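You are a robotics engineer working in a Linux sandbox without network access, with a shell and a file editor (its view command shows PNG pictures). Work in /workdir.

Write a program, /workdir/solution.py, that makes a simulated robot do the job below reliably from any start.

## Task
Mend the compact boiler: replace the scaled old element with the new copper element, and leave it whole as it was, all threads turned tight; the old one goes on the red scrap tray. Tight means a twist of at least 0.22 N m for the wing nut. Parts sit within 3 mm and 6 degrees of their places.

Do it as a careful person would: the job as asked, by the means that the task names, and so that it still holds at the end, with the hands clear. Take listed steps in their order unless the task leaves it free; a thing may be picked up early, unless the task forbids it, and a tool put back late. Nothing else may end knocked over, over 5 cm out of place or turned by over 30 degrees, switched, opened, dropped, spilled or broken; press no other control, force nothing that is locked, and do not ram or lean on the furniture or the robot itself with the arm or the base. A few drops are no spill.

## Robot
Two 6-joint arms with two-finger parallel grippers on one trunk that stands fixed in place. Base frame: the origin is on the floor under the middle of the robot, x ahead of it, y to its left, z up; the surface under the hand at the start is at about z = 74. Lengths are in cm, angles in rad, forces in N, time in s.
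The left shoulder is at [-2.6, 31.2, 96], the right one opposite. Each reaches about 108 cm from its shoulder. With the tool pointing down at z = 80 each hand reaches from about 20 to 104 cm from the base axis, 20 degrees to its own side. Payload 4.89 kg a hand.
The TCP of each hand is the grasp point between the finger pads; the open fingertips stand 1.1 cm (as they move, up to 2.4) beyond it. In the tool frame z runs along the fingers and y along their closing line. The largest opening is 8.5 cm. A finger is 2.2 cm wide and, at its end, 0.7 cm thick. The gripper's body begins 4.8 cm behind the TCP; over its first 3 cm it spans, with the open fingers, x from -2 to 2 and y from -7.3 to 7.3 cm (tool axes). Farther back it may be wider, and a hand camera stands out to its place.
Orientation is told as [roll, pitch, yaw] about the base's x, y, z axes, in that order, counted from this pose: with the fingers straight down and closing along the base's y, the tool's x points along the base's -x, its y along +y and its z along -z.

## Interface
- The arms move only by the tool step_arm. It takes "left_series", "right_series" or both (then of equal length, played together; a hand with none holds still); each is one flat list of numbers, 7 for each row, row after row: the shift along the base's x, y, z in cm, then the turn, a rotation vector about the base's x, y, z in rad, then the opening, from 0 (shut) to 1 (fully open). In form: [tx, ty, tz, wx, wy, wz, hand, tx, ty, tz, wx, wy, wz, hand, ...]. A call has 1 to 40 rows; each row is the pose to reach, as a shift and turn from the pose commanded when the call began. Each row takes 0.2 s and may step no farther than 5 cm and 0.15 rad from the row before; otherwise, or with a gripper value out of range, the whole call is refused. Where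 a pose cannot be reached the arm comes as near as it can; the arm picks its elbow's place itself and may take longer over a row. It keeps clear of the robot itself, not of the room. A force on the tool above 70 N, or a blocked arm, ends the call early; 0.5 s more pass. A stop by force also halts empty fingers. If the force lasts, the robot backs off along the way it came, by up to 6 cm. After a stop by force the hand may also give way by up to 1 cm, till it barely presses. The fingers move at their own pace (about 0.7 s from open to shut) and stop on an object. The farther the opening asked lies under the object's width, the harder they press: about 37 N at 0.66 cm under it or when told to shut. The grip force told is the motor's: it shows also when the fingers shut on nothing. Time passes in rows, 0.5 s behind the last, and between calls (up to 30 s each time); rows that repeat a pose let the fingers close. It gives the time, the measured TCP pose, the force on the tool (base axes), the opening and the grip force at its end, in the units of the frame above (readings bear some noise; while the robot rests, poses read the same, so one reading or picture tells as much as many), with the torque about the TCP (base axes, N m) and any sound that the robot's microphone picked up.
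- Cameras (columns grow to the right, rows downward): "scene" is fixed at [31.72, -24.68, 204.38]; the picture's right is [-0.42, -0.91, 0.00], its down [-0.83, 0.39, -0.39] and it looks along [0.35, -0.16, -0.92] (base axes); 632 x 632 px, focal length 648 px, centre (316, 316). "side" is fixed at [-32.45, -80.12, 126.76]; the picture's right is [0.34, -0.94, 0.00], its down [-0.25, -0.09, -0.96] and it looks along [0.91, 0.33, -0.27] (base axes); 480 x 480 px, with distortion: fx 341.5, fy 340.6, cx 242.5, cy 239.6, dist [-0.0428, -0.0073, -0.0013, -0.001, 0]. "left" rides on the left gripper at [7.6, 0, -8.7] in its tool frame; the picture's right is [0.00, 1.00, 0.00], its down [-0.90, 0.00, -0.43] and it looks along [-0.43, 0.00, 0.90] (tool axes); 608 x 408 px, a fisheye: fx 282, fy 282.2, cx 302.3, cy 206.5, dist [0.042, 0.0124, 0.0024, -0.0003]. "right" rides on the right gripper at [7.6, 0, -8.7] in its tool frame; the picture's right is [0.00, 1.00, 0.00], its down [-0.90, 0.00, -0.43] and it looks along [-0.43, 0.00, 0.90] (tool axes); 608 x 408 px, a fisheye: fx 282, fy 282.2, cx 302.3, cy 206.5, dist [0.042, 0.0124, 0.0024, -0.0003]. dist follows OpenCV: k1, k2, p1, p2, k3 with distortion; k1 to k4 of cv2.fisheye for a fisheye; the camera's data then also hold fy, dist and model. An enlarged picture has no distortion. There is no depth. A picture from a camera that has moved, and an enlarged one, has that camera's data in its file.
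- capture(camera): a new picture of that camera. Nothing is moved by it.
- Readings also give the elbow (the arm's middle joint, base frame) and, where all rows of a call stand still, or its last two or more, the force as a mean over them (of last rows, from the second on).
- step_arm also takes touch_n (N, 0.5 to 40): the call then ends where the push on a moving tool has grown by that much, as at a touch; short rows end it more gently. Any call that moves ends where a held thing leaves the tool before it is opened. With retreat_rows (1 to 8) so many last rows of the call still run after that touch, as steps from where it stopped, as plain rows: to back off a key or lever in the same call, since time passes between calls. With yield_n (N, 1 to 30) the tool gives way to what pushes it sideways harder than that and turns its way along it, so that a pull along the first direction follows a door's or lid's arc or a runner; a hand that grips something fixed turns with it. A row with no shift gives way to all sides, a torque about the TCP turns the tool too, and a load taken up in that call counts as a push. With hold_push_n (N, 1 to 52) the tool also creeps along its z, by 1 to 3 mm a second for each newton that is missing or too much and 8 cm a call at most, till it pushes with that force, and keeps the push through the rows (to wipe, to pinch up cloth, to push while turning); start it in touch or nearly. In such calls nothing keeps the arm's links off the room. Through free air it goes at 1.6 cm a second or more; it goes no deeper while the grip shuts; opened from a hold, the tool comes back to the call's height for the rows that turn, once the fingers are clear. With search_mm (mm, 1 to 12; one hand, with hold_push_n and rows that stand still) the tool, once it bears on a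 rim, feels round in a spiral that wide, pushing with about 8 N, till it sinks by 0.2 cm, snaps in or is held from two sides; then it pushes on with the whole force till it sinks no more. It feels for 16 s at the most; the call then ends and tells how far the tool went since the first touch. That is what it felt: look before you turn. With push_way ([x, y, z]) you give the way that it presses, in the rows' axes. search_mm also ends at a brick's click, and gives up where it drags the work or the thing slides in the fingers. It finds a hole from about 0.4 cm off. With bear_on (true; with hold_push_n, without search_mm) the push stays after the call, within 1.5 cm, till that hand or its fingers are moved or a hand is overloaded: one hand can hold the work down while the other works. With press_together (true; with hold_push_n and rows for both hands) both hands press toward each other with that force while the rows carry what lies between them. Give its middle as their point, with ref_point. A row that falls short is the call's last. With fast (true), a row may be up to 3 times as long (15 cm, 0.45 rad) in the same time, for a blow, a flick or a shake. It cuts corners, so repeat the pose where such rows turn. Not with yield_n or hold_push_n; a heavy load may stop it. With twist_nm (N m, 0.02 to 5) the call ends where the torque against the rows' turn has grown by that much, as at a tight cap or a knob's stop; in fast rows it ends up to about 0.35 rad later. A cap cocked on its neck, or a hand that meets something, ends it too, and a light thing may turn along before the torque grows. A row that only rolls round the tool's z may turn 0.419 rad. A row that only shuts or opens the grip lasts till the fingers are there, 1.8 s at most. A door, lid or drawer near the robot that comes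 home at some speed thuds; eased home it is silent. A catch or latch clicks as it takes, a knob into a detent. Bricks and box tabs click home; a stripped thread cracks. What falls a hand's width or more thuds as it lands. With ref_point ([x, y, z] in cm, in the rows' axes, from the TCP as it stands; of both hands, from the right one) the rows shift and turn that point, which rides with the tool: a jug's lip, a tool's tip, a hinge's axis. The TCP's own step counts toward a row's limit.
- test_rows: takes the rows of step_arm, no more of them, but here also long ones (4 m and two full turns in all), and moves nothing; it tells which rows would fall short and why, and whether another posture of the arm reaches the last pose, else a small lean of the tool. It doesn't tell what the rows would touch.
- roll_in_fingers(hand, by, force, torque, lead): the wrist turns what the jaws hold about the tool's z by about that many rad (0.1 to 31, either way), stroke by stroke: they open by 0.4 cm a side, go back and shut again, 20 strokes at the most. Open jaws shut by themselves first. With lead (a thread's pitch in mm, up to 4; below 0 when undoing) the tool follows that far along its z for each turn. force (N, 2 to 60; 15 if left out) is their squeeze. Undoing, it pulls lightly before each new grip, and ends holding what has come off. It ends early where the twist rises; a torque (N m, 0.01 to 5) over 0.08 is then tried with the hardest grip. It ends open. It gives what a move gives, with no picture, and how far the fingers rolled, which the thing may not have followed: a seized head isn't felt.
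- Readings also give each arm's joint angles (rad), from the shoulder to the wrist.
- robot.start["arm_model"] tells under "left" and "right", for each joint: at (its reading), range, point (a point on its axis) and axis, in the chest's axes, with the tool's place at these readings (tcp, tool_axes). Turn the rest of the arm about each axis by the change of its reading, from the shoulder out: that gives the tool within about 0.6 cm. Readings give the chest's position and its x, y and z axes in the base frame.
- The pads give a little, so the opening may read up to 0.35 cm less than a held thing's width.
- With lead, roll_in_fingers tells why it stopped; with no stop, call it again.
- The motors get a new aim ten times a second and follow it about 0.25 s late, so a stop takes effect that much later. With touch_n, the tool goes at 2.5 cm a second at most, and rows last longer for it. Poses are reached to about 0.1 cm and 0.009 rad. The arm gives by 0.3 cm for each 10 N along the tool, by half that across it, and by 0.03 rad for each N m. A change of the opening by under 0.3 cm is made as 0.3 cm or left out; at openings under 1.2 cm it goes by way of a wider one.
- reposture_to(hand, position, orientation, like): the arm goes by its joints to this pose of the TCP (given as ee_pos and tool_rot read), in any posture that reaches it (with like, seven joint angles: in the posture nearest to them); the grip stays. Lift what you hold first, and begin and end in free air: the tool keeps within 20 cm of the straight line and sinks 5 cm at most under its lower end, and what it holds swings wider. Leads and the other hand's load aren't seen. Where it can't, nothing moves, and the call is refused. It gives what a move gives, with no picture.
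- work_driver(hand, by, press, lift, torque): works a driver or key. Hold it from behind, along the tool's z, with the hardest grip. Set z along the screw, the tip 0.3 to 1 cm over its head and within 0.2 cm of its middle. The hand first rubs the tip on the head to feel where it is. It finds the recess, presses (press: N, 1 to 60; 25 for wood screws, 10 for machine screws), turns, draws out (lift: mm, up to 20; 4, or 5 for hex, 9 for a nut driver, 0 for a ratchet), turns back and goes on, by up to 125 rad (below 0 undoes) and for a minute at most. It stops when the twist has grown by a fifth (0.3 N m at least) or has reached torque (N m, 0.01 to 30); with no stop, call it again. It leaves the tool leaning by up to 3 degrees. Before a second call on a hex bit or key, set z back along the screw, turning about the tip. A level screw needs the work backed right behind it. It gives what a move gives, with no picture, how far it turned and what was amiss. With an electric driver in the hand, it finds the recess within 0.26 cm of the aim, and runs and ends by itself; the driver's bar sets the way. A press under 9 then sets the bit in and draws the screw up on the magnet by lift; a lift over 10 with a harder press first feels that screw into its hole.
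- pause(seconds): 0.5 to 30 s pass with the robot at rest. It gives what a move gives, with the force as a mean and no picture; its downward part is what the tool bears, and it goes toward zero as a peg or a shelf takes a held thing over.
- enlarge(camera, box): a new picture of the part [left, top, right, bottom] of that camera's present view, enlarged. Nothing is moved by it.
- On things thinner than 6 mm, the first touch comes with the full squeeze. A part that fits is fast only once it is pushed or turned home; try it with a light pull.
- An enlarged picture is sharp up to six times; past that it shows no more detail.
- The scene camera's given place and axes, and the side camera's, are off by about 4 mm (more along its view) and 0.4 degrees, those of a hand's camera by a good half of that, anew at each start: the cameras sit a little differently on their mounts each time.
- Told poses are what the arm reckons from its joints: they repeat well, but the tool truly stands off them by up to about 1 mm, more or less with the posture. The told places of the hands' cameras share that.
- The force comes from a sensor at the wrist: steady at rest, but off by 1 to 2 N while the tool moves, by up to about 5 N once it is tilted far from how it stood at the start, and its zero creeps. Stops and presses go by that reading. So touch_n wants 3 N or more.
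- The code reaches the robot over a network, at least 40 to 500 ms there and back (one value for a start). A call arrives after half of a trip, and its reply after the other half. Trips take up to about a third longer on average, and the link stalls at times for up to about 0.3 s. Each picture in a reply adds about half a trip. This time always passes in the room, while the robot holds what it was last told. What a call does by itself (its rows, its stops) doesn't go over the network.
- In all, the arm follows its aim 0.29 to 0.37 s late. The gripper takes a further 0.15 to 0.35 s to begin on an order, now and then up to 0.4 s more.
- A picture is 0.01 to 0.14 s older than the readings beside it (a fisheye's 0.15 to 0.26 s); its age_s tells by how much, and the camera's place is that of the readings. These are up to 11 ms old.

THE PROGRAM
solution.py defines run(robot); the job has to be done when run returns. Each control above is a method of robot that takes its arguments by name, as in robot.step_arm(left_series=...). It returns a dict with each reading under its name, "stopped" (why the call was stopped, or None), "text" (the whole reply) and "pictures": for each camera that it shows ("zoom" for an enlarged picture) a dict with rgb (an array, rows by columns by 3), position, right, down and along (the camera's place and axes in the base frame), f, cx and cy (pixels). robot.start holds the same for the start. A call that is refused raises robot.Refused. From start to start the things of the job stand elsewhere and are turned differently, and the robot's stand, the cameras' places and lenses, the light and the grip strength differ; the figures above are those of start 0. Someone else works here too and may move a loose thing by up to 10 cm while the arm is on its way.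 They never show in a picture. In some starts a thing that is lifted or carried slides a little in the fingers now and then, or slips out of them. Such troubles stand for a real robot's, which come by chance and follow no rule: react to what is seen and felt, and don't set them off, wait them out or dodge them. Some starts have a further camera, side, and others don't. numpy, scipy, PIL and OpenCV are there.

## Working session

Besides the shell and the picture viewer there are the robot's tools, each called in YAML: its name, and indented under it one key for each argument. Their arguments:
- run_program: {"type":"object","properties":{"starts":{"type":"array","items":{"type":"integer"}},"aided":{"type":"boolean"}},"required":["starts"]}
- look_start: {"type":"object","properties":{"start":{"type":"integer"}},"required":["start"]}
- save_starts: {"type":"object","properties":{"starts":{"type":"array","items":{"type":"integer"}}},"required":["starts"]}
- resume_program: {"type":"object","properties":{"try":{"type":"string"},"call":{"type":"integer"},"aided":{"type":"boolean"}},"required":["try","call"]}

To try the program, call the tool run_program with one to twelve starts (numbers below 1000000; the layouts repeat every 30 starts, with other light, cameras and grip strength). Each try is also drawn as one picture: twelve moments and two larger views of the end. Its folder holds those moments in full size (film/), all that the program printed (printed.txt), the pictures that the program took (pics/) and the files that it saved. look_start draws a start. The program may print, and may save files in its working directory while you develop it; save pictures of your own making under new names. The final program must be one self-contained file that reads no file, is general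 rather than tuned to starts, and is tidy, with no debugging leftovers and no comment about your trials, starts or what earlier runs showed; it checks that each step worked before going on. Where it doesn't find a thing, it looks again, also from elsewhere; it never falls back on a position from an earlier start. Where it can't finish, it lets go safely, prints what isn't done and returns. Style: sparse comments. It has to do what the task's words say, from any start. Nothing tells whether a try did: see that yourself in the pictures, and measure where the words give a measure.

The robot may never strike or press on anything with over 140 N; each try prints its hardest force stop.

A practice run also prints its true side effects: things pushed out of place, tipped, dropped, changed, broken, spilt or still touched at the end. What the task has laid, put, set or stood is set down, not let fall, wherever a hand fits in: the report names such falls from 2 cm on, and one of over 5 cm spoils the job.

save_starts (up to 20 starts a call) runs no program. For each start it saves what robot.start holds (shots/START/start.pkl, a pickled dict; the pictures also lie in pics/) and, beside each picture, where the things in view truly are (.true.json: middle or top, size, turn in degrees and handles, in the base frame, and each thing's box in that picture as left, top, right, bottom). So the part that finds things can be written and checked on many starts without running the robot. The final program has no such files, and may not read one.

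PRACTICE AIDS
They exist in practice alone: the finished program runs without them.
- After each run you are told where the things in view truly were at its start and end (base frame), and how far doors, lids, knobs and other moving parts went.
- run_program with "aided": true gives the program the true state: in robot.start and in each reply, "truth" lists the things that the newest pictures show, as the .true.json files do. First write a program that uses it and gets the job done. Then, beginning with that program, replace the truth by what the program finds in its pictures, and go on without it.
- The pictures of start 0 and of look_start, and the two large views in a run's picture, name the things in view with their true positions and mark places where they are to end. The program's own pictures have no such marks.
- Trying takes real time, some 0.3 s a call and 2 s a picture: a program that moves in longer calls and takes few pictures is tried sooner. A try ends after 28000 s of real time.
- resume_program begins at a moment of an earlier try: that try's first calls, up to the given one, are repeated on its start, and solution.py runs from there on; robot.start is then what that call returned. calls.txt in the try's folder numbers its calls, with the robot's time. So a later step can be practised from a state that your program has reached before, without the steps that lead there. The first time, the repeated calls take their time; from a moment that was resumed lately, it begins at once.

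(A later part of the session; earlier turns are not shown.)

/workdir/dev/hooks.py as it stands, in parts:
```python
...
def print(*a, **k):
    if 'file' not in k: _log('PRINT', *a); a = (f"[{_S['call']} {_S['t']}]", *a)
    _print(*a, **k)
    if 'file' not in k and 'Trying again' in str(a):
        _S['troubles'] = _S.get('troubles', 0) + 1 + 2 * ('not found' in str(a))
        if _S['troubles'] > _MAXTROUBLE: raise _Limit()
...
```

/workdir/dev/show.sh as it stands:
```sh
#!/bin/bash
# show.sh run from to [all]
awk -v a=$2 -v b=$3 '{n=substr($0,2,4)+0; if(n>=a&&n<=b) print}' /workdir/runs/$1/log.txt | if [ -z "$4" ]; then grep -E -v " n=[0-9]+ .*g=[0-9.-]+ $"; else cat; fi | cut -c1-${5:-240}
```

run_program:
  starts: [90,91,93,94,95,96,97,98,99,100,101,102]
  aided: true

```text
start 90: the program ran to its end; ended at 1573 s after 361 calls; force stops 0; side effects: none; picture: runs/020_start90/film.png
truly, at the start (base frame, cm): new copper element middle [73.3, -59.2, 81.2], turned -171.0 degrees; service cover middle [80.9, -31.1, 93.6], turned -125.0 degrees; red scrap tray top [95.9, -9.3, 75.6], turned -125.0 degrees
truly, at the end (base frame, cm): new copper element middle [73.3, -59.2, 81.2], turned -171.0 degrees; clamp frame middle [80.9, -31.1, 91.5], turned -125.0 degrees; wing nut middle [76.5, -37.5, 92.2], turned -125.0 degrees; stem thermostat middle [80.9, -31.1, 90.2], turned -125.0 degrees; service cover middle [81.1, -21.6, 95.2], turned -71.0 degrees; scaled old element middle [80.9, -31.1, 87.1], turned -125.0 degrees; red scrap tray top [95.9, -9.3, 75.6], turned -125.0 degrees; folded blue t-shirt middle [31.3, -106.5, 76.9], turned -123.0 degrees; folded blue t-shirt middle [32.0, -106.5, 74.9], turned -126.0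 degrees; blue t-shirt middle [58.9, -82.4, 78.4], its own corners (two of the hem, then the upper outer ends) [[50.7, -77.7, 74.3], [60.8, -81.4, 74.2], [44.9, -88.4, 75.2], [56.6, -73.6, 74.1]], the middle of its top edge [66.1, -91.3, 74.4], 12% lying open
[17 39.1] Trying again: the cover slipped out of the fingers.
[41 110.5] Trying again: the cover slipped out of the fingers.
[111 427.2] Trying again: the cover is not where it was.
[114 435.8] Trying again: the cover is not where it was.
[233 981.2] Trying again: the cover was not found.
[361 1572.5] Trying again: the cover was not found.
dev limit

start 91: the program ran to its end; ended at 317 s after 92 calls; force stops 0; side effects: sh cover on the floor; picture: runs/020_start91/film.png
truly, at the start (base frame, cm): new copper element middle [96.5, -5.8, 81.2], turned 107.0 degrees; service cover middle [87.7, 20.6, 93.6], turned -87.0 degrees; red scrap tray top [86.3, 47.1, 75.6], turned -87.0 degrees
truly, at the end (base frame, cm): oval gasket middle [87.7, 20.6, 90.0], turned -87.0 degrees; new copper element middle [96.5, -5.8, 81.2], turned 107.0 degrees; clamp frame middle [87.7, 20.6, 91.5], turned -87.0 degrees; wing nut middle [87.3, 28.4, 92.2], turned -87.0 degrees; wing nut middle [88.1, 12.8, 92.2], turned -87.0 degrees; stem thermostat middle [87.7, 20.6, 90.2], turned -87.0 degrees; service cover middle [25.2, 64.1, 4.2], turned 3.0 degrees; scaled old element middle [87.7, 20.6, 87.1], turned -87.0 degrees; red scrap tray top [86.3, 47.1, 75.6], turned -87.0 degrees; scrap tray middle [86.3, 47.1, 76.7], turned -87.0 degrees; compact boiler middle [88.7, 20.7, 83.9], turned -87.0 degrees; repair board middle [86.5, 20.5, 79.7], turned -87.0 degrees
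[19 46.2] Trying again: the cover slipped out of the fingers.
[59 214.2] Trying again: the fingers missed the cover.
[73 256.2] Trying again: the fingers missed the cover.
[81 284.1] Trying again: there is no clear way for the hand.
[82 292.0] Trying again: there is no clear way for the hand.
[89 310.4] Trying again: the fingers missed the cover.
[91 314.7] Trying again: there is no clear way for the hand.
[92 317.3] Trying again: there is no clear way for the hand.
dev limit

start 93: the program ran to its end; ended at 1859 s after 580 calls; force stops 0; side effects: none; picture: runs/020_start93/film.png
truly, at the start (base frame, cm): new copper element middle [85.5, -41.3, 81.2], turned 91.0 degrees; service cover middle [82.4, -11.9, 93.6], turned -102.0 degrees; red scrap tray top [88.1, 14.0, 75.6], turned -102.0 degrees
truly, at the end (base frame, cm): oval gasket middle [82.4, -12.0, 90.0], turned -103.0 degrees; new copper element middle [82.4, -12.0, 87.1], turned 77.0 degrees; clamp frame middle [82.4, -12.0, 91.5], turned -103.0 degrees; wing nut middle [84.1, -4.4, 92.2], turned 1.0 degrees; wing nut middle [80.7, -19.6, 92.2], turned -15.0 degrees; stem thermostat middle [82.4, -12.0, 90.2], turned 28.0 degrees; service cover middle [82.4, -12.0, 93.6], turned -102.0 degrees; scaled old element middle [85.2, 12.7, 81.6], turned -103.0 degrees; red scrap tray top [88.1, 13.9, 75.6], turned -102.0 degrees
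[123 403.0] Trying again: the clamp frame slipped out of the fingers.
[237 978.4] Trying again: the clamp frame was not found.
[326 1223.8] Trying again: the clamp frame slipped out of the fingers.
[494 1651.5] Trying again: the thermostat slipped out of the fingers.
[580 1858.6] The boiler is mended.

start 94: the program ran to its end; ended at 1280 s after 438 calls; force stops 0; side effects: none; picture: runs/020_start94/film.png
truly, at the start (base frame, cm): new copper element middle [74.5, -16.6, 81.2], turned 101.0 degrees; service cover middle [80.8, 11.0, 93.6], turned -92.0 degrees; red scrap tray top [81.9, 37.5, 75.6], turned -92.0 degrees
truly, at the end (base frame, cm): new copper element middle [80.8, 11.0, 87.1], turned 87.0 degrees; service cover middle [80.8, 11.0, 93.6], turned -92.0 degrees; scaled old element middle [82.0, 37.4, 81.6], turned -32.0 degrees; red scrap tray top [81.9, 37.5, 75.6], turned -92.0 degrees
[129 466.3] Trying again: the clamp frame slipped out of the fingers.
[180 590.6] Trying again: the new element slipped out of the fingers.
[292 883.1] Trying again: the right wing nut slipped out of the fingers.
[374 1133.9] Trying again: the thermostat slipped out of the fingers.
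[438 1279.5] The boiler is mended.

start 95: the program ran to its end; ended at 443 s after 113 calls; force stops 0; side effects: sh cover on the floor; picture: runs/020_start95/film.png
truly, at the start (base frame, cm): new copper element middle [94.1, -12.6, 81.2], turned 104.0 degrees; service cover middle [84.9, 17.5, 93.6], turned -92.0 degrees; red scrap tray top [86.0, 44.0, 75.6], turned -92.0 degrees
truly, at the end (base frame, cm): new copper element middle [94.1, -12.6, 81.2], turned 104.0 degrees; clamp frame middle [84.9, 17.5, 91.5], turned -92.0 degrees; wing nut middle [85.2, 25.3, 92.2], turned -92.0 degrees; wing nut middle [84.6, 9.7, 92.2], turned -92.0 degrees; stem thermostat middle [84.9, 17.5, 90.2], turned -92.0 degrees; service cover middle [14.4, -26.9, 4.8], turned -124.0 degrees; scaled old element middle [84.9, 17.5, 87.1], turned -92.0 degrees; red scrap tray top [86.0, 44.0, 75.6], turned -92.0 degrees; scrap tray middle [86.0, 44.0, 76.7], turned -92.0 degrees; compact boiler middle [85.9, 17.4, 83.9], turned -92.0 degrees; repair board middle [83.7, 17.5, 79.7], turned -92.0 degrees
[19 48.3] Trying again: the cover slipped out of the fingers.
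[35 101.6] Trying again: the cover is not where it was.
[44 138.6] Trying again: the cover is not where it was.
[53 177.4] Trying again: the cover is not where it was.
[88 342.2] Trying again: the cover is not where it was.
[101 393.7] Trying again: the cover is not where it was.
[110 430.5] Trying again: the cover is not where it was.
[113 442.4] Trying again: the cover is not where it was.
dev limit

start 96: the program ran to its end; ended at 2192 s after 516 calls; force stops 0; side effects: none; picture: runs/020_start96/film.png
truly, at the start (base frame, cm): new copper element middle [92.2, -3.1, 81.4], turned -61.0 degrees; service cover middle [81.6, 23.2, 93.6], turned -81.0 degrees; red scrap tray top [77.5, 49.4, 75.6], turned -81.0 degrees
truly, at the end (base frame, cm): new copper element middle [81.7, 23.2, 87.1], turned -81.0 degrees; clamp frame middle [74.5, 13.3, 90.9], turned 99.0 degrees; wing nut middle [72.3, 27.2, 91.2], turned 10.0 degrees; wing nut middle [72.8, 23.7, 91.2], turned 10.0 degrees; stem thermostat middle [76.7, -10.9, 80.6], turned -96.0 degrees; service cover middle [62.1, 44.2, 79.4], turned 99.0 degrees; scaled old element middle [77.7, 49.3, 81.6], turned -21.0 degrees; red scrap tray top [77.6, 49.4, 75.6], turned -81.0 degrees; blue t-shirt middle [100.9, -29.2, 78.4], its own corners (two of the hem, then the upper outer ends) [[91.8, -31.4, 74.3], [101.7, -27.1, 74.2], [94.9, -43.2, 75.2], [93.2, -24.3, 74.1]], the middle of its top edge [112.3, -30.6, 74.4], 12% lying open; compact boiler leaflet middle [121.9, 0.3, 87.3], turned -69.0 degrees
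[123 408.0] Trying again: the clamp frame slipped out of the fingers.
[231 712.0] Trying again: the clamp frame slipped out of the fingers.
[334 1243.8] Trying again: the clamp frame was not found.
[416 1685.8] Trying again: there is no clear way for the hand.
[516 2191.7] Trying again: the clamp frame was not found.
dev limit

start 97: the program ran to its end; ended at 386 s after 95 calls; force stops 0; side effects: sh cover on the floor; sh cover is still touched; picture: runs/020_start97/film.png
truly, at the start (base frame, cm): new copper element middle [99.4, -6.6, 81.2], turned -134.0 degrees; service cover middle [86.6, 20.3, 93.6], turned -85.0 degrees; red scrap tray top [84.2, 46.7, 75.6], turned -85.0 degrees
truly, at the end (base frame, cm): oval gasket middle [86.6, 20.3, 90.0], turned -85.0 degrees; new copper element middle [99.4, -6.6, 81.2], turned -134.0 degrees; clamp frame middle [86.6, 20.3, 91.5], turned -85.0 degrees; wing nut middle [85.9, 28.1, 92.2], turned -85.0 degrees; wing nut middle [87.3, 12.5, 92.2], turned -85.0 degrees; stem thermostat middle [86.6, 20.3, 90.2], turned -85.0 degrees; service cover middle [-3.2, 18.1, 15.2], turned 144.0 degrees; scaled old element middle [86.6, 20.3, 87.1], turned -85.0 degrees; red scrap tray top [84.2, 46.7, 75.6], turned -85.0 degrees; compact boiler middle [87.5, 20.4, 83.9], turned -85.0 degrees; repair board middle [85.4, 20.2, 79.7], turned -85.0 degrees; scrap tray middle [84.2, 46.7, 76.7], turned -85.0 degrees
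[19 51.5] Trying again: the cover slipped out of the fingers.
[53 208.1] Trying again: no hand can move the cover.
[60 238.3] Trying again: no hand can move the cover.
[67 267.8] Trying again: no hand can move the cover.
[74 296.8] Trying again: no hand can move the cover.
[81 326.6] Trying again: no hand can move the cover.
[88 356.5] Trying again: no hand can move the cover.
[95 385.8] Trying again: no hand can move the cover.
dev limit

start 98: the program ran to its end; ended at 1242 s after 306 calls; force stops 0; side effects: sh old element was dropped, not set down; picture: runs/020_start98/film.png
truly, at the start (base frame, cm): new copper element middle [90.1, -2.5, 81.3], turned 27.0 degrees; service cover middle [80.0, 25.2, 93.6], turned -88.0 degrees; red scrap tray top [78.9, 51.6, 75.6], turned -88.0 degrees
truly, at the end (base frame, cm): oval gasket middle [80.1, 25.1, 90.0], turned -88.0 degrees; new copper element middle [90.1, -2.5, 81.3], turned 27.0 degrees; clamp frame middle [71.7, 16.2, 90.9], turned -87.0 degrees; wing nut middle [71.2, 30.0, 91.2], turned 3.0 degrees; wing nut middle [71.4, 26.6, 91.2], turned 3.0 degrees; stem thermostat middle [71.4, -8.3, 80.6], turned -177.0 degrees; service cover middle [63.0, 48.4, 79.4], turned 93.0 degrees; scaled old element middle [82.5, 44.7, 79.7], turned -1.0 degrees; red scrap tray top [78.9, 51.6, 75.6], turned -88.0 degrees
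[46 139.9] Trying again: the thermostat slipped out of the fingers.
[142 473.3] Trying again: the clamp frame slipped out of the fingers.
[253 1064.6] Trying again: the hand was stopped on its way.
[290 1161.4] Trying again: the old element slipped out of the fingers.
[300 1198.1] Trying again: there is no clear way for the hand.
[301 1212.5] Trying again: there is no clear way for the hand.
[302 1218.4] Trying again: there is no clear way for the hand.
[303 1224.1] Trying again: there is no clear way for the hand.
[304 1230.2] Trying again: there is no clear way for the hand.
[305 1236.0] Trying again: there is no clear way for the hand.
[306 1241.8] Trying again: there is no clear way for the hand.
dev limit

start 99: the program ran to its end; ended at 745 s after 209 calls; force stops 0; side effects: sh old element was dropped, not set down; picture: runs/020_start99/film.png
truly, at the start (base frame, cm): new copper element middle [79.5, -51.5, 81.2], turned 113.0 degrees; service cover middle [84.0, -22.5, 93.6], turned -121.0 degrees; red scrap tray top [97.7, 0.2, 75.6], turned -121.0 degrees
truly, at the end (base frame, cm): oval gasket middle [83.9, -22.5, 90.0], turned -121.0 degrees; new copper element middle [79.4, -51.5, 81.2], turned 113.0 degrees; clamp frame middle [72.0, -25.3, 90.9], turned -121.0 degrees; wing nut middle [79.2, -13.4, 91.2], turned -32.0 degrees; wing nut middle [77.5, -16.4, 91.2], turned -31.0 degrees; stem thermostat middle [58.2, -45.4, 80.6], turned -137.0 degrees; service cover middle [82.6, 6.6, 79.4], turned -122.0 degrees; scaled old element middle [111.7, 2.3, 80.3], turned -77.0 degrees; red scrap tray top [97.6, 0.2, 75.6], turned -121.0 degrees; scrap tray middle [97.6, 0.2, 76.7], turned -121.0 degrees; compact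 boiler middle [84.7, -23.0, 83.9], turned -121.0 degrees; repair board middle [82.9, -21.9, 79.7], turned -121.0 degrees
[19 39.9] Trying again: the cover slipped out of the fingers.
[157 472.6] Trying again: the old element slipped out of the fingers.
[167 509.7] Trying again: no hand can move the old element.
[174 549.8] Trying again: no hand can move the old element.
[181 589.0] Trying again: no hand can move the old element.
[188 628.0] Trying again: no hand can move the old element.
[195 667.8] Trying again: no hand can move the old element.
[202 705.9] Trying again: no hand can move the old element.
[209 744.4] Trying again: no hand can move the old element.
dev limit

start 100: the program ran to its end; ended at 1136 s after 260 calls; force stops 0; side effects: sh stat on the floor; picture: runs/020_start100/film.png
truly, at the start (base frame, cm): new copper element middle [69.7, -31.2, 81.2], turned 10.0 degrees; service cover middle [81.6, -6.5, 93.6], turned -105.0 degrees; red scrap tray top [88.4, 19.1, 75.6], turned -105.0 degrees
truly, at the end (base frame, cm): new copper element middle [69.7, -31.2, 81.2], turned 10.0 degrees; clamp frame middle [81.5, -6.5, 91.5], turned -105.0 degrees; wing nut middle [83.6, 1.0, 92.2], turned -105.0 degrees; wing nut middle [79.5, -14.1, 92.2], turned -105.0 degrees; service cover middle [72.4, 21.0, 79.4], turned -105.0 degrees; scaled old element middle [81.5, -6.5, 87.1], turned -105.0 degrees; red scrap tray top [88.4, 19.1, 75.6], turned -105.0 degrees; scrap tray middle [88.4, 19.1, 76.7], turned -105.0 degrees; compact boiler middle [82.5, -6.8, 83.9], turned -105.0 degrees; repair board middle [80.4, -6.2, 79.7], turned -105.0 degrees
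[19 50.0] Trying again: the cover slipped out of the fingers.
[71 234.7] Trying again: the thermostat slipped out of the fingers.
[134 526.0] Trying again: the thermostat was not found.
[201 848.0] Trying again: the thermostat was not found.
[260 1135.1] Trying again: the thermostat was not found.
dev limit

start 101: the program ran to its end; ended at 2054 s after 457 calls; force stops 0; side effects: none; picture: runs/020_start101/film.png
truly, at the start (base frame, cm): new copper element middle [90.5, -11.3, 81.2], turned -179.0 degrees; service cover middle [88.4, 15.8, 93.6], turned -99.0 degrees; red scrap tray top [92.6, 41.9, 75.6], turned -99.0 degrees
truly, at the end (base frame, cm): oval gasket middle [88.5, 15.9, 90.0], turned -100.0 degrees; new copper element middle [90.5, -11.3, 81.2], turned -179.0 degrees; clamp frame middle [78.4, 8.7, 90.9], turned 80.0 degrees; wing nut middle [80.7, 22.4, 91.2], turned -9.0 degrees; wing nut middle [80.2, 19.0, 91.2], turned -9.0 degrees; stem thermostat middle [72.9, -15.2, 80.6], turned 104.0 degrees; service cover middle [76.4, 42.0, 79.4], turned -99.0 degrees; scaled old element middle [88.5, 14.8, 93.3], turned -109.0 degrees; red scrap tray top [92.7, 41.9, 75.6], turned -99.0 degrees; blue t-shirt middle [90.4, -40.0, 78.4], its own corners (two of the hem, then the upper outer ends) [[81.0, -39.3, 74.3], [91.7, -38.3, 74.2], [80.4, -51.4, 75.2], [84.6, -33.0, 74.1]], the middle of its top edge [100.8, -44.9, 74.4], 12% lying open; folded blue t-shirt middle [75.8, -73.6, 76.9], turned -98.0 degrees; folded blue t-shirt middle [76.4, -73.3, 74.9], turned -101.0 degrees
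[46 126.4] Trying again: the thermostat slipped out of the fingers.
[171 553.9] Trying again: the clamp frame slipped out of the fingers.
[216 718.8] Trying again: the fingers met something on their way to the old element.
[235 753.7] Trying again: the old element slipped out of the fingers.
[306 1174.1] Trying again: the old element was not found.
[389 1664.8] Trying again: the old element was not found.
[457 2053.7] Trying again: the old element was not found.
dev limit

start 102: the program ran to its end; ended at 452 s after 113 calls; force stops 0; side effects: sh cover on the floor; picture: runs/020_start102/film.png
truly, at the start (base frame, cm): new copper element middle [94.1, -17.1, 81.2], turned 4.0 degrees; service cover middle [81.2, 11.4, 93.6], turned -87.0 degrees; red scrap tray top [79.7, 37.8, 75.6], turned -87.0 degrees
truly, at the end (base frame, cm): oval gasket middle [81.2, 11.4, 90.0], turned -87.0 degrees; new copper element middle [94.1, -17.1, 81.2], turned 4.0 degrees; clamp frame middle [81.2, 11.4, 91.5], turned -87.0 degrees; wing nut middle [80.8, 19.2, 92.2], turned -87.0 degrees; wing nut middle [81.7, 3.6, 92.2], turned -87.0 degrees; stem thermostat middle [81.2, 11.4, 90.2], turned -87.0 degrees; service cover middle [0.0, 32.9, 4.2], turned 20.0 degrees; scaled old element middle [81.2, 11.4, 87.1], turned -87.0 degrees; red scrap tray top [79.7, 37.8, 75.6], turned -87.0 degrees; scrap tray middle [79.7, 37.8, 76.7], turned -87.0 degrees
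[19 50.6] Trying again: the cover slipped out of the fingers.
[39 135.1] Trying again: there is no clear way for the hand.
[56 223.8] Trying again: there is no clear way for the hand.
[65 269.9] Trying again: the cover is not where it was.
[74 305.5] Trying again: the cover is not where it was.
[77 312.0] Trying again: the cover is not where it was.
[90 356.1] Trying again: the fingers missed the cover.
[113 451.4] Trying again: the hand was stopped on its way.
dev limit
```

```bash
cd /workdir; for n in 90 91 95 97 99 100 102; do echo == $n; grep -A3 "INJECT cover" runs/020_start$n/log.txt | cut -c1-170; done; echo; dev/show.sh 020_start98 250 254 all 330; dev/show.sh 020_start98 287 301 all 250
```

```text
== 90
[  39  105.5] INJECT cover 8 36
[  40  108.9]    r n=12  p=[ -6.35   9.78 106.13] r=[ 0.   -0.   -0.92] f=[-0.3  0.2 -0.5] tz=0.02 w=3.64 g=0.0 
[  41  110.5]    r n=1  p=[ -6.32   9.78 106.1 ] r=[ 0.   -0.   -0.92] f=[-0.1  0.3 -0.3] tz=0.01 w=0.0 g=31.7 
[  41  110.5] PRINT Trying again: the cover slipped out of the fingers.
== 91
[  17   38.7] INJECT cover 22 36
[  18   44.7]    l n=26  p=[-15.37  23.08 106.18] r=[-0.    0.    1.49] f=[ 1.3 -0.2 -0.2] tz=0.01 w=3.6 g=0.1 heard: thud
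[  19   46.2]    l n=1  p=[-15.37  23.08 106.18] r=[ 0.01 -0.    1.49] f=[ 1.  -0.4  0.5] tz=0.02 w=0.0 g=35.4 heard: thud
[  19   46.2] PRINT Trying again: the cover slipped out of the fingers.
== 95
[  17   42.1] INJECT cover 14 36
[  18   46.6]    l n=18  p=[-10.27  15.37 106.1 ] r=[0.  0.  0.4] f=[-0.2  0.  -0.5] tz=0.02 w=3.65 g=0.1 
[  19   48.3]    l n=1  p=[-10.26  15.35 106.11] r=[0.   0.01 0.4 ] f=[ 0.1 -0.4 -0.3] tz=0.01 w=0.0 g=32.1 heard: thud
[  19   48.3] PRINT Trying again: the cover slipped out of the fingers.
== 97
[  17   44.4] INJECT cover 17 36
[  18   49.7]    l n=21  p=[-12.09  18.23 106.12] r=[ 0.   -0.    0.91] f=[ 0.3 -0.2  0. ] tz=-0.02 w=3.64 g=0.1 heard: thud
[  19   51.5]    l n=1  p=[-12.09  18.22 106.11] r=[ 0.   -0.    0.91] f=[ 0.  -0.2  0.2] tz=-0.01 w=0.0 g=30.4 
[  19   51.5] PRINT Trying again: the cover slipped out of the fingers.
== 99
[  17   36.3] INJECT cover 0 21
[  18   38.3]    r n=4  p=[ -3.17   4.81 106.11] r=[-0.01 -0.    1.03] f=[ 0.2 -0.4 -0.2] tz=0.02 w=3.63 g=0.1 
[  19   39.9]    r n=1  p=[ -3.18   4.8  106.15] r=[-0.01 -0.    1.03] f=[ 0.  -0.1  0. ] tz=0.01 w=0.0 g=27.9 
[  19   39.9] PRINT Trying again: the cover slipped out of the fingers.
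== 100
[  17   43.4] INJECT cover 12 21
[  18   48.1]    r n=16  p=[-15.98  24.01  97.84] r=[-0.07 -0.11  1.31] f=[-0.5  0.1 -0.4] tz=-0.01 w=3.63 g=0.1 heard: thud
[  19   50.0]    r n=1  p=[-15.99  24.02  97.85] r=[-0.07 -0.11  1.31] f=[-0.4  0.4 -0.1] tz=-0.01 w=0.0 g=28.7 
[  19   50.0] PRINT Trying again: the cover slipped out of the fingers.
== 102
[  17   41.4] INJECT cover 29 36
[  18   49.0]    l n=33  p=[-15.97  24.01  92.3 ] r=[ 0.01 -0.    1.64] f=[-0.1 -0.4  0.7] tz=0.03 w=3.64 g=0.1 heard: thud, thud, thud
[  19   50.6]    l n=1  p=[-15.98  24.    92.29] r=[ 0.   -0.    1.64] f=[ 0.  -0.2  0.7] tz=0.03 w=0.0 g=28.3 
[  19   50.6] PRINT Trying again: the cover slipped out of the fingers.

[ 251 1053.2]    l n=21  p=[ -8.26 -64.26  87.16] r=[-0.81 -0.44  0.35] f=[ 0.2 -0.4  0.8] tz=0.05 w=8.53 g=0.0 
[ 252 1053.2] measure clamp frame cpu 5 0.14 [ 10.53 -77.3   76.51] t0.30 | 0.12 [ 12.72 -78.22  75.94] t0.34 | 0.12 [  9.1  -77.23  76.55] t0.29 | 0.10 [  7.18 -76.15  76.87] t0.47 
[ 253 1064.6]    l n=40  p=[ -8.41 -64.13 119.82] r=[-1.42 -0.55  0.64] f=[ 0.1 -0.9  1.9] tz=0.13 w=8.53 g=0.0 left hand out of reach, approached as far as the arm can: row 13 (row 13: joint 3 at its end (1 is at the shoulder); short by 0.8 cm and 0.052 rad)
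[ 253 1064.6] PRINT Trying again: the hand was stopped on its way.
[ 254 1067.2]    l n=6 {'touch_n': 10} p=[-10.88 -61.03 120.33] r=[-1.41 -0.55  0.64] f=[-0.3 -0.6  1.5] tz=0.14 w=8.53 g=0.0 
[ 287 1154.0]    l n=9  p=[ 0.22 -0.   96.36] r=[-0.    0.01 -0.74] f=[-0.1 -0.2 -3.3] tz=-0.01 w=2.04 g=42.9 
[ 288 1156.9]    l n=10  p=[  0.15  -0.01 104.85] r=[-0.01  0.01 -0.74] f=[-0.3 -0.3 -3.5] tz=-0.02 w=2.04 g=42.8 
[ 288 1156.9] >> put ('scrap tray', array([0. , 0. , 9.6]), 0.0)
[ 288 1156.9] >> lower ('scrap tray', array([0. , 0. , 9.6]), 0.0)
[ 288 1156.9] INJECT old element 5 19
[ 289 1159.7]    l n=9  p=[  0.04  20.58 106.87] r=[0.   0.   0.07] f=[ 0.5 -0.6 -0.3] tz=0.0 w=3.09 g=0.1 heard: thud
[ 290 1161.4]    l n=1  p=[  0.04  20.65 106.85] r=[0.01 0.   0.07] f=[-0.2 -0.6 -0.8] tz=-0.01 w=0.0 g=34.9 
[ 290 1161.4] PRINT Trying again: the old element slipped out of the fingers.
[ 291 1163.1]    l n=1  p=[  0.04  20.65 106.86] r=[0.01 0.   0.07] f=[-0.2 -0.6 -0.6] tz=-0.01 w=2.79 g=0.2 
[ 292 1165.8]    l n=5 {'touch_n': 10} p=[ -0.    20.61 110.82] r=[0.01 0.   0.07] f=[ 0.2  0.1 -0.9] tz=-0.01 w=2.79 g=0.1 
[ 293 1170.9]    l n=17  p=[-21.21  23.64  97.42] r=[0.   0.   0.12] f=[ 0.  -0.3  0. ] tz=-0.01 w=8.47 g=0.1 
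[ 294 1170.9] check cover: seen 0.63 at [-15.96  23.95  75.2 ] yaw -179.7 moved [ 0.06 -0.07  0.  ] ERR [-0.08  0.02 -0.03] yaw -0.1 tilt 0.0/0 
[ 294 1170.9] >> locate old element
[ 295 1174.4]    l n=10  p=[ -9.63  20.53 102.74] r=[ 0.   -0.1   0.05] f=[ 0.1 -0.8 -1. ] tz=0.0 w=8.47 g=0.0 
[ 296 1174.4] scan old element cpu 8 0.55 [ 3.04 19.4  80.21] t1.71 | 0.55 [ 3.04 19.4  80.21] t1.71 | 0.45 [ 2.86 19.46 80.37] t1.70 | 0.39 [ 0.69 19.64 81.58] t1.59 ERR [-0.39  0.05  0.51] yaw 0.4 tilt 98.1/99
[ 297 1192.2]    l n=15  p=[ -2.33  27.98 108.36] r=[-0.   -0.   -0.96] f=[-0.5 -0.8 -0.8] tz=-0.01 w=8.47 g=0.0 
[ 299 1198.1]    l n=23  p=[ -3.28  13.15 102.45] r=[-0.08 -0.05  1.04] f=[ 0.4 -0.3  0.2] tz=0.01 w=8.47 g=0.1 
[ 300 1198.1] measure old element cpu 6 0.39 [ 3.38 19.48 79.82] t1.71 | 0.39 [ 3.38 19.48 79.82] t1.71 | 0.39 [ 3.38 19.48 79.82] t1.71 | 0.39 [ 3.38 19.48 79.81] t1.71 ERR [-0.05  0.14  0.12] yaw 0.9 tilt 98.0/99
[ 300 1198.1] >> pick old element (0.76, 1.2)
[ 300 1198.1] PRINT Trying again: there is no clear way for the hand.
[ 301 1212.5]    l n=5 {'touch_n': 10} p=[ -3.7   13.12 106.41] r=[-0.08 -0.05  1.04] f=[ 0.1 -0.4 -1. ] tz=-0.01 w=8.47 g=0.1 
[ 301 1212.5] >> pick old element (0.76, 1.2)
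[ 301 1212.5] PRINT Trying again: there is no clear way for the hand.
```

```bash
cd /workdir && python - <<'E'
from PIL import Image
import glob
W=Image.new('RGB',(1500,1000))
for k,n in enumerate([90,96,98,99,101,102]):
    fs=sorted(glob.glob(f'runs/020_start{n}/film/*'))
    if k==0: print(fs)
    f=[x for x in fs if 'scene' in x or True][-3]
    i=Image.open(f).convert('RGB'); i.thumbnail((500,500)); W.paste(i,(500*(k%3),500*(k//3)))
W.save('/tmp/a.png')
E
```

```text
['runs/020_start90/film/00_0s.png', 'runs/020_start90/film/01_35s.png', 'runs/020_start90/film/02_81s.png', 'runs/020_start90/film/03_149s.png', 'runs/020_start90/film/04_242s.png', 'runs/020_start90/film/05_363s.png', 'runs/020_start90/film/06_464s.png', 'runs/020_start90/film/07_664s.png', 'runs/020_start90/film/08_938s.png', 'runs/020_start90/film/09_1170s.png', 'runs/020_start90/film/10_1369s.png', 'runs/020_start90/film/11_1573s.png']
```

View /tmp/a.png

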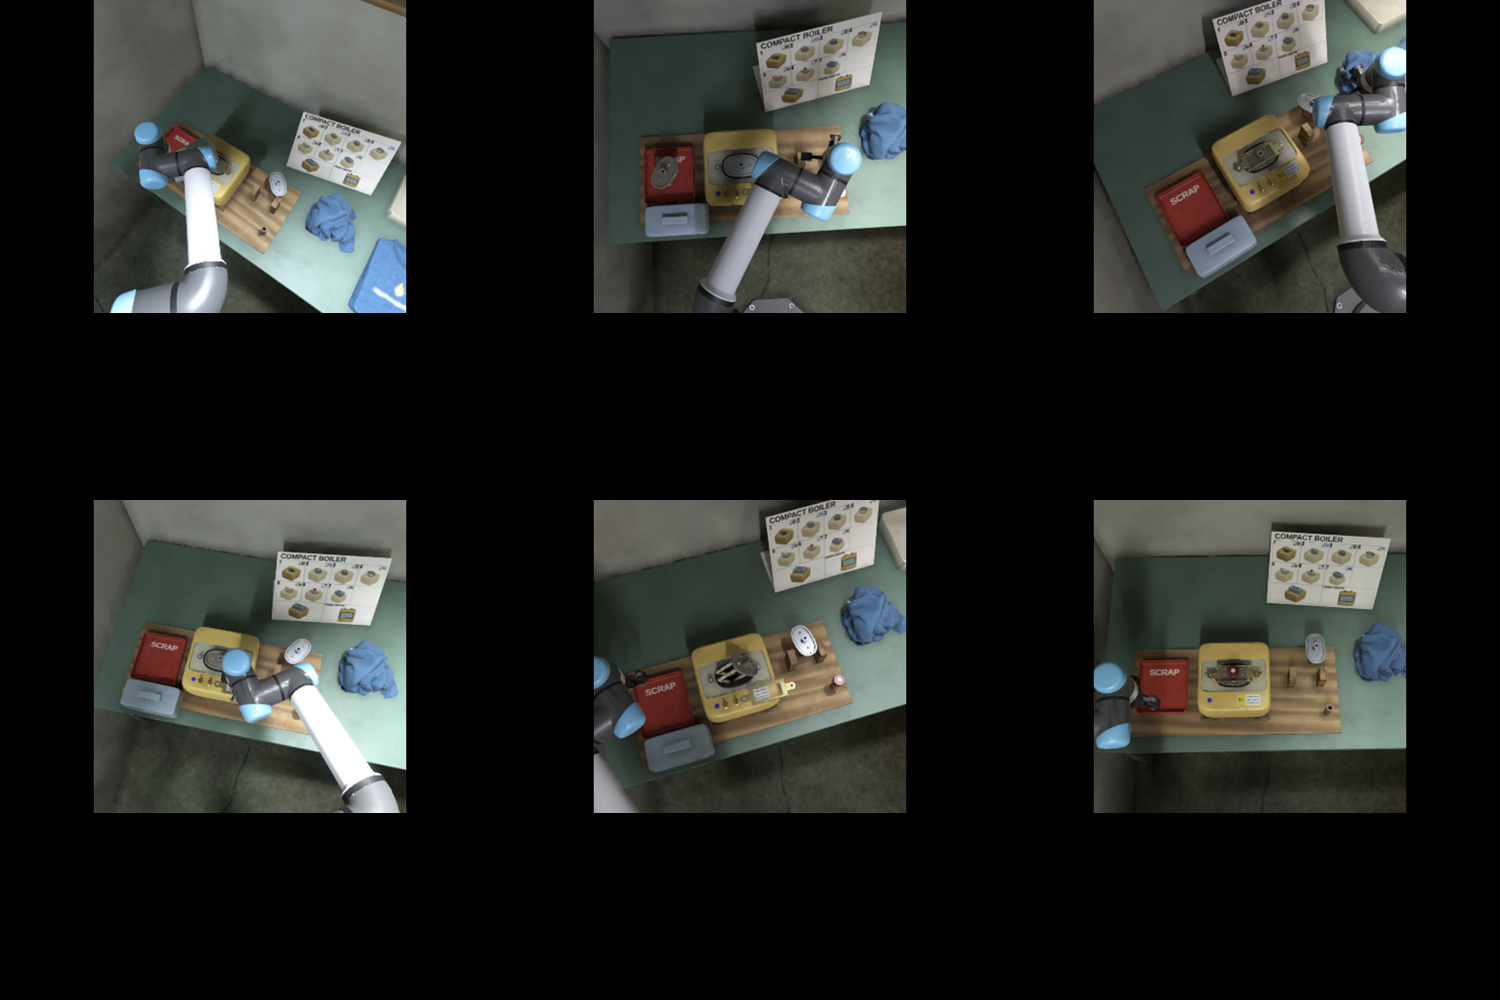

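```bash
cd /workdir && f(){ dev/show.sh $1 $2 $3 | grep -E "scan|measure|PRINT|INJECT|check c" | sed -E 's/ \| [^|]*\| [^|E]*(ERR|$)/ \1/' | cut -c1-175 | head -${4:-9}; }; echo == 93; f 020_start93 120 150; f 020_start93 237 262;  echo == 96; f 020_start96 228 260; echo == 98; f 020_start98 140 175; echo == 101; f 020_start101 232 260; echo == 90; f 020_start90 14 140 30
```

```text
== 93
[ 121  398.7] INJECT clamp frame 1 10
[ 123  403.0] PRINT Trying again: the clamp frame slipped out of the fingers.
[ 131  416.5] scan clamp frame cpu 7 0.43 [ 12.7  -18.68  77.32] t2.21 | 0.31 [-12.46   8.17  93.66] t1.49 ERR [  8.23 -21.01 -14.18] yaw 9.9 tilt 126.7/0
[ 135  440.5] measure clamp frame cpu 5 0.11 [ 13.12 -19.4   78.79] t1.98 | 0.10 [  9.38 -16.3   76.92] t2.86 ERR [  8.48 -21.8  -12.71] yaw -24.1 tilt 113.7/0
[ 139  458.7] measure clamp frame cpu 6 0.18 [-7.28 10.28 93.9 ] t1.08 | 0.18 [-7.6  11.13 92.31] t1.08 ERR [-4.87 11.65  2.4 ] yaw 1.1 tilt 61.6/0
[ 141  472.6] scan clamp frame cpu 7 0.43 [ 7.71 13.49 82.82] t1.53 | 0.36 [ 11.08 -19.79  83.05] t0.92 ERR [10.46 11.47 -8.68] yaw -19.3 tilt 87.8/0
[ 145  492.0] measure clamp frame cpu 5 0.10 [12.29 18.11 75.79] t2.81 | 0.10 [ 5.78 15.61 78.72] t2.18 ERR [ 15.95  14.96 -15.71] yaw 18.4 tilt 161.2/0
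[ 149  508.4] measure clamp frame cpu 6 0.21 [ 13.53 -18.78  77.92] t1.96 | 0.16 [ 13.03 -18.64  79.13] t1.96 ERR [  9.02 -21.29 -13.58] yaw -1.4 tilt 112.4/0
[ 237  978.4] measure clamp frame cpu 5 0.13 [  5.46 -74.38  79.82] t1.13 | 0.11 [  7.74 -75.79  78.66] t1.42 ERR [-11.11 -73.74 -11.68] yaw -47.4 tilt 64.9/0
[ 237  978.4] PRINT Trying again: the clamp frame was not found.
[ 244 1001.9] scan clamp frame cpu 7 0.42 [ 12.6  -18.82  77.48] t2.22 | 0.39 [ 12.49 -18.33  77.27] t2.14 ERR [  8.1  -21.13 -14.02] yaw 10.5 tilt 127.1/0
[ 248 1023.6] measure clamp frame cpu 5 0.12 [  9.57 -16.04  76.58] t2.81 | 0.10 [  8.06 -15.47  80.9 ] t0.93 ERR [  5.76 -17.74 -14.92] yaw 52.4 tilt 161.1/0
[ 252 1040.6] measure clamp frame cpu 6 0.17 [  4.89 -25.49  84.15] t1.84 | 0.12 [  4.46 -18.39  85.16] t0.98 ERR [ -0.89 -25.93  -7.35] yaw -61.4 tilt 105.7/0
[ 254 1054.7] scan clamp frame cpu 7 0.38 [  9.17 -21.46  80.91] t1.99 | 0.32 [ 10.79 -19.59  83.22] t0.94 ERR [  4.17 -22.95 -10.59] yaw -21.8 tilt 114.1/0
[ 258 1076.3] measure clamp frame cpu 5 0.10 [  9.65 -21.65  81.55] t1.39 | 0.08 [  7.65 -18.44  83.3 ] t2.38 ERR [  4.6  -23.23  -9.95] yaw -13.2 tilt 79.9/0
[ 260 1086.4] scan clamp frame cpu 7 0.46 [ 0.08  0.2  91.51] t0.31 | 0.28 [ 4.97  1.24 96.53] t1.65 ERR [0.09 0.19 0.01] yaw -0.8 tilt 17.5/0
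== 96
[ 229  708.2] INJECT clamp frame 0 30
[ 231  712.0] PRINT Trying again: the clamp frame slipped out of the fingers.
[ 239  727.0] scan clamp frame cpu 7 0.29 [  7.21 -16.55  78.88] t2.02 | 0.26 [-4.64 11.84 94.86] t0.74 ERR [ 16.91  -5.27 -12.02] yaw 62.6 tilt 115.5/0
[ 241  745.6] scan clamp frame cpu 6 0.53 [-17.41 -15.66  79.56] t2.10 | 0.25 [  4.83 -31.75  80.05] t1.61 ERR [ -7.54  -8.27 -11.34] yaw 19.0 tilt 120.2/0
[ 245  767.8] measure clamp frame cpu 5 0.06 [-20.14 -20.97  82.84] t1.22 | 0.05 [-20.92 -16.65  81.22] t1.78 ERR [ -9.41 -13.95  -8.06] yaw -74.9 tilt 69.9/0
[ 247  778.6] scan clamp frame cpu 7 0.28 [-3.19 -8.5  95.72] t0.97 | 0.27 [-4.62 -9.21 97.14] t0.91 ERR [5.37 1.04 4.82] yaw -30.4 tilt 55.8/0
[ 249  798.2] scan clamp frame cpu 7 0.43 [  5.36 -15.84  80.27] t2.01 | 0.32 [-7.84 -7.83 89.82] t0.05 ERR [ 14.97  -4.85 -10.63] yaw -39.4 tilt 115.3/0
[ 253  821.5] measure clamp frame cpu 4 0.09 [  7.97 -15.8   82.85] t2.01 | 0.06 [  7.16 -16.03  83.26] t2.02 ERR [17.54 -4.4  -8.05] yaw -8.2 tilt 115.4/0
[ 257  839.8] measure clamp frame cpu 4 0.28 [-8.6  -7.23 90.99] t0.01 | 0.13 [-8.41 -7.41 88.99] t2.98 ERR [-0.18  1.44  0.09] yaw 0.4 tilt 0.6/0
== 98
[ 140  469.6] INJECT clamp frame 0 10
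[ 142  473.3] PRINT Trying again: the clamp frame slipped out of the fingers.
[ 150  489.4] scan clamp frame cpu 8 0.35 [ -0.27 -11.57  96.42] t0.92 | 0.33 [-3.77 11.77 97.86] t2.16 ERR [  0.14 -11.44   4.92] yaw 69.0 tilt 52.9/0
[ 154  513.2] measure clamp frame cpu 6 0.12 [ 3.42 -8.02 95.22] t1.14 | 0.09 [  3.08 -14.68  97.94] t1.62 ERR [ 3.66 -7.72  3.72] yaw -30.0 tilt 65.4/0
[ 158  532.2] measure clamp frame cpu 7 0.16 [ 1.07 12.12 97.14] t1.89 | 0.15 [-8.01 16.61 93.26] t1.11 ERR [ 0.38 12.29  5.64] yaw 59.9 tilt 108.5/0
[ 160  548.5] scan clamp frame cpu 6 0.41 [ 12.9  -19.33  80.54] t1.83 | 0.34 [ 10.05 -17.71  82.69] t0.93 ERR [ 13.65 -18.58 -10.96] yaw 44.0 tilt 104.6/0
[ 164  570.1] measure clamp frame cpu 5 0.11 [ 13.55 -19.11  80.31] t1.11 | 0.10 [ 10.94 -20.32  82.29] t1.31 ERR [ 14.29 -18.33 -11.19] yaw -25.4 tilt 63.6/0
[ 168  588.2] measure clamp frame cpu 6 0.16 [ 1.23 12.12 96.93] t1.89 | 0.16 [-4.52 10.46 94.39] t2.01 ERR [ 0.54 12.29  5.43] yaw 58.5 tilt 108.0/0
[ 170  599.4] scan clamp frame cpu 7 0.38 [-2.46  8.47 93.93] t0.83 | 0.35 [-2.58 14.26 90.61] t0.37 ERR [-2.98  8.48  2.43] yaw -72.9 tilt 47.6/0
== 101
[ 233  750.2] INJECT old element 2 19
[ 235  753.7] PRINT Trying again: the old element slipped out of the fingers.
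[ 239  762.6] check cover: seen 0.65 at [-16.08  23.99  75.2 ] yaw 0.1 moved [ 0.   -0.04  0.  ] ERR [-0.03  0.01 -0.03] yaw -0.3 tilt 0.0/0 
[ 245  772.6] scan old element cpu 8 0.27 [-9.56  9.35 94.05] t1.56 | 0.26 [-6.52  4.22 98.49] t1.79 ERR [-8.06 11.71  0.75] yaw 79.9 tilt 89.6/52
[ 249  796.2] measure old element cpu 6 0.13 [-9.6   9.42 93.7 ] t1.82 | 0.12 [-10.17  12.31  95.34] t0.27 ERR [-8.09 11.79  0.4 ] yaw 82.6 tilt 104.1/52
[ 251  810.1] scan old element cpu 9 0.35 [-0.35  4.27 97.41] t0.88 | 0.32 [ 6.96 28.31 81.5 ] t2.39 ERR [0.2  5.21 4.11] yaw -6.4 tilt 50.2/52
[ 255  831.9] measure old element cpu 6 0.16 [-0.5   3.53 98.66] t1.03 | 0.14 [-1.95  1.89 95.18] t2.26 ERR [-0.06  4.5   5.36] yaw 5.5 tilt 58.9/52
[ 259  852.8] measure old element cpu 6 0.12 [ 4.15 26.45 82.42] t0.88 | 0.11 [ 4.19 26.16 82.25] t0.93 ERR [  8.23  26.36 -10.88] yaw -2.9 tilt 50.7/52
== 90
[  17   39.1]    r n=6  p=[  0.07   0.09 105.53] r=[0.   0.   0.97] f=[0.1 0.8 0. ] tz=0.01 w=0.0 g=34.3 stopped in row 5 (right hand): the held thing left the tool; the comma
[  17   39.1] PRINT Trying again: the cover slipped out of the fingers.
[  27   64.1] scan cover cpu 4 0.58 [-0.3  -0.37 94.03] t0.02 | 0.48 [ 0.35 25.76 80.21] t0.19 ERR [-0.48 -0.13  0.33] yaw -0.2 tilt 1.2/0
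[  31   81.2] measure cover cpu 3 0.39 [-0.09  0.08 93.73] t0.02 | 0.39 [-0.09  0.08 93.72] t0.02 ERR [-0.06  0.12  0.03] yaw -0.4 tilt 1.3/0
[  33   94.1] check cover: seen 0.43 at [ 0.05  0.31 89.4 ] yaw 0.5 moved [0.34 0.09 0.  ] ERR [ 0.19  0.24 -0.12] yaw -0.5 tilt 0.0/0 
[  39  105.5] INJECT cover 8 36
[  41  110.5] PRINT Trying again: the cover slipped out of the fingers.
[  45  119.6] scan cover cpu 5 0.50 [10.24 -2.7  97.65] t0.77 | 0.41 [-6.69 22.29 82.15] t2.72 ERR [  6.62 -17.57   2.45] yaw -57.1 tilt 44.0/21
[  49  138.9] measure cover cpu 3 0.20 [  6.92  -5.61 100.14] t2.12 | 0.12 [ 8.4  -3.1  95.89] t0.90 ERR [  2.23 -18.06   4.94] yaw -72.4 tilt 121.3/21
[  53  155.2] measure cover cpu 3 0.22 [-6.98 24.41 81.7 ] t2.83 | 0.18 [-2.05 23.7  83.78] t2.55 ERR [  8.03  14.52 -13.5 ] yaw 44.2 tilt 162.3/21
[  55  166.5] scan cover cpu 5 0.46 [-5.52  8.2  95.39] t0.35 | 0.46 [-5.52  8.2  95.39] t0.35 ERR [-0.05  0.39  0.19] yaw -1.2 tilt 20.1/21
[  59  185.9] measure cover cpu 3 0.19 [-4.88  6.49 94.38] t2.73 | 0.17 [-5.2   7.74 95.27] t0.36 ERR [-0.51 -1.38 -0.82] yaw 1.0 tilt 156.3/21
[  63  202.5] measure cover cpu 3 0.19 [-1.06 21.74 83.46] t2.99 | 0.15 [ 3.94 21.91 87.3 ] t1.57 ERR [ 11.36   8.94 -11.74] yaw -0.3 tilt 171.2/21
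[  65  210.8] scan cover cpu 5 0.44 [ 1.19 21.66 84.24] t2.55 | 0.41 [ 4.24 21.41 86.6 ] t1.46 ERR [ 13.15   7.58 -10.96] yaw -31.6 tilt 146.3/21
[  69  232.5] measure cover cpu 3 0.19 [-0.03 21.68 86.01] t2.44 | 0.19 [-0.36 22.31 85.53] t1.98 ERR [12.17  8.29 -9.19] yaw -34.7 tilt 140.1/21
[  73  248.0] measure cover cpu 3 0.07 [-20.85 -10.11  84.51] t1.60 | 0.07 [-23.24  -3.65  87.27] t1.52 ERR [-23.11  -5.84 -10.69] yaw -30.5 tilt 91.5/21
[  75  257.4] scan cover cpu 5 0.35 [ 0.86 19.24 79.93] t2.96 | 0.31 [-12.67  19.82  84.67] t1.96 ERR [ 11.5    5.78 -15.27] yaw 70.9 tilt 169.6/21
[  79  277.3] measure cover cpu 3 0.19 [ 0.78 21.29 87.23] t1.11 | 0.18 [-1.7  24.09 86.37] t2.21 ERR [12.6   7.51 -7.97] yaw 82.4 tilt 63.8/21
[  83  295.4] measure cover cpu 3 0.24 [-7.7  23.25 83.95] t2.80 | 0.16 [-7.95 25.83 84.03] t2.20 ERR [  6.78  13.97 -11.25] yaw 43.7 tilt 160.3/21
[  85  304.4] scan cover cpu 5 0.51 [-2.45 20.97 87.09] t1.17 | 0.44 [-5.37  7.64 95.31] t0.36 ERR [ 9.78  9.1  -8.11] yaw -55.1 tilt 67.1/21
[  89  323.3] measure cover cpu 3 0.16 [-1.08 24.61 83.73] t2.44 | 0.15 [-1.34 24.24 84.05] t2.47 ERR [ 12.98  11.3  -11.47] yaw 21.8 tilt 140.0/21
[  93  339.5] measure cover cpu 3 0.18 [-5.05  6.93 93.83] t2.75 | 0.16 [-5.19  7.75 95.27] t0.36 ERR [-0.4  -0.92 -1.37] yaw -32.7 tilt 157.6/21
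[  95  348.8] scan cover cpu 5 0.39 [-11.35 -27.49  83.85] t2.57 | 0.26 [-12.47 -27.8   82.5 ] t2.77 ERR [-25.28 -25.52 -11.35] yaw -68.6 tilt 147.4/21
[  99  368.5] measure cover cpu 3 0.18 [-12.   -27.79  84.76] t2.64 | 0.16 [ -8.16 -27.81  85.81] t1.28 ERR [-25.99 -25.4  -10.44] yaw 80.7 tilt 151.2/21
[ 101  379.8] scan cover cpu 5 0.35 [-5.8   7.62 95.95] t0.36 | 0.34 [-6.39 22.07 86.19] t1.13 ERR [-0.62  0.08  0.75] yaw -0.8 tilt 20.7/21
[ 105  399.0] measure cover cpu 3 0.18 [-4.9   6.45 94.45] t2.73 | 0.18 [-5.19  7.73 95.28] t0.36 ERR [-0.55 -1.4  -0.75] yaw 3.9 tilt 156.3/21
[ 109  415.9] measure cover cpu 3 0.26 [-2.91 24.43 82.08] t2.86 | 0.25 [-4.4  23.51 80.51] t2.84 ERR [ 11.38  12.2  -13.12] yaw 65.7 tilt 163.9/21
[ 111  427.2] check cover: seen 0.29 at [-3.33 24.04 86.09] yaw -66.9 moved [-0.19  1.01  0.  ] ERR [ 11.31  13.16 -13.12] yaw 59.2 tilt 163.9/21 
[ 111  427.2] PRINT Trying again: the cover is not where it was.
[ 114  435.8] check cover: seen 0.14 at [-3.5  24.94 86.09] yaw -68.2 moved [0.37 0.83 0.  ] ERR [ 11.71  13.98 -13.12] yaw 57.9 tilt 163.9/21 
```

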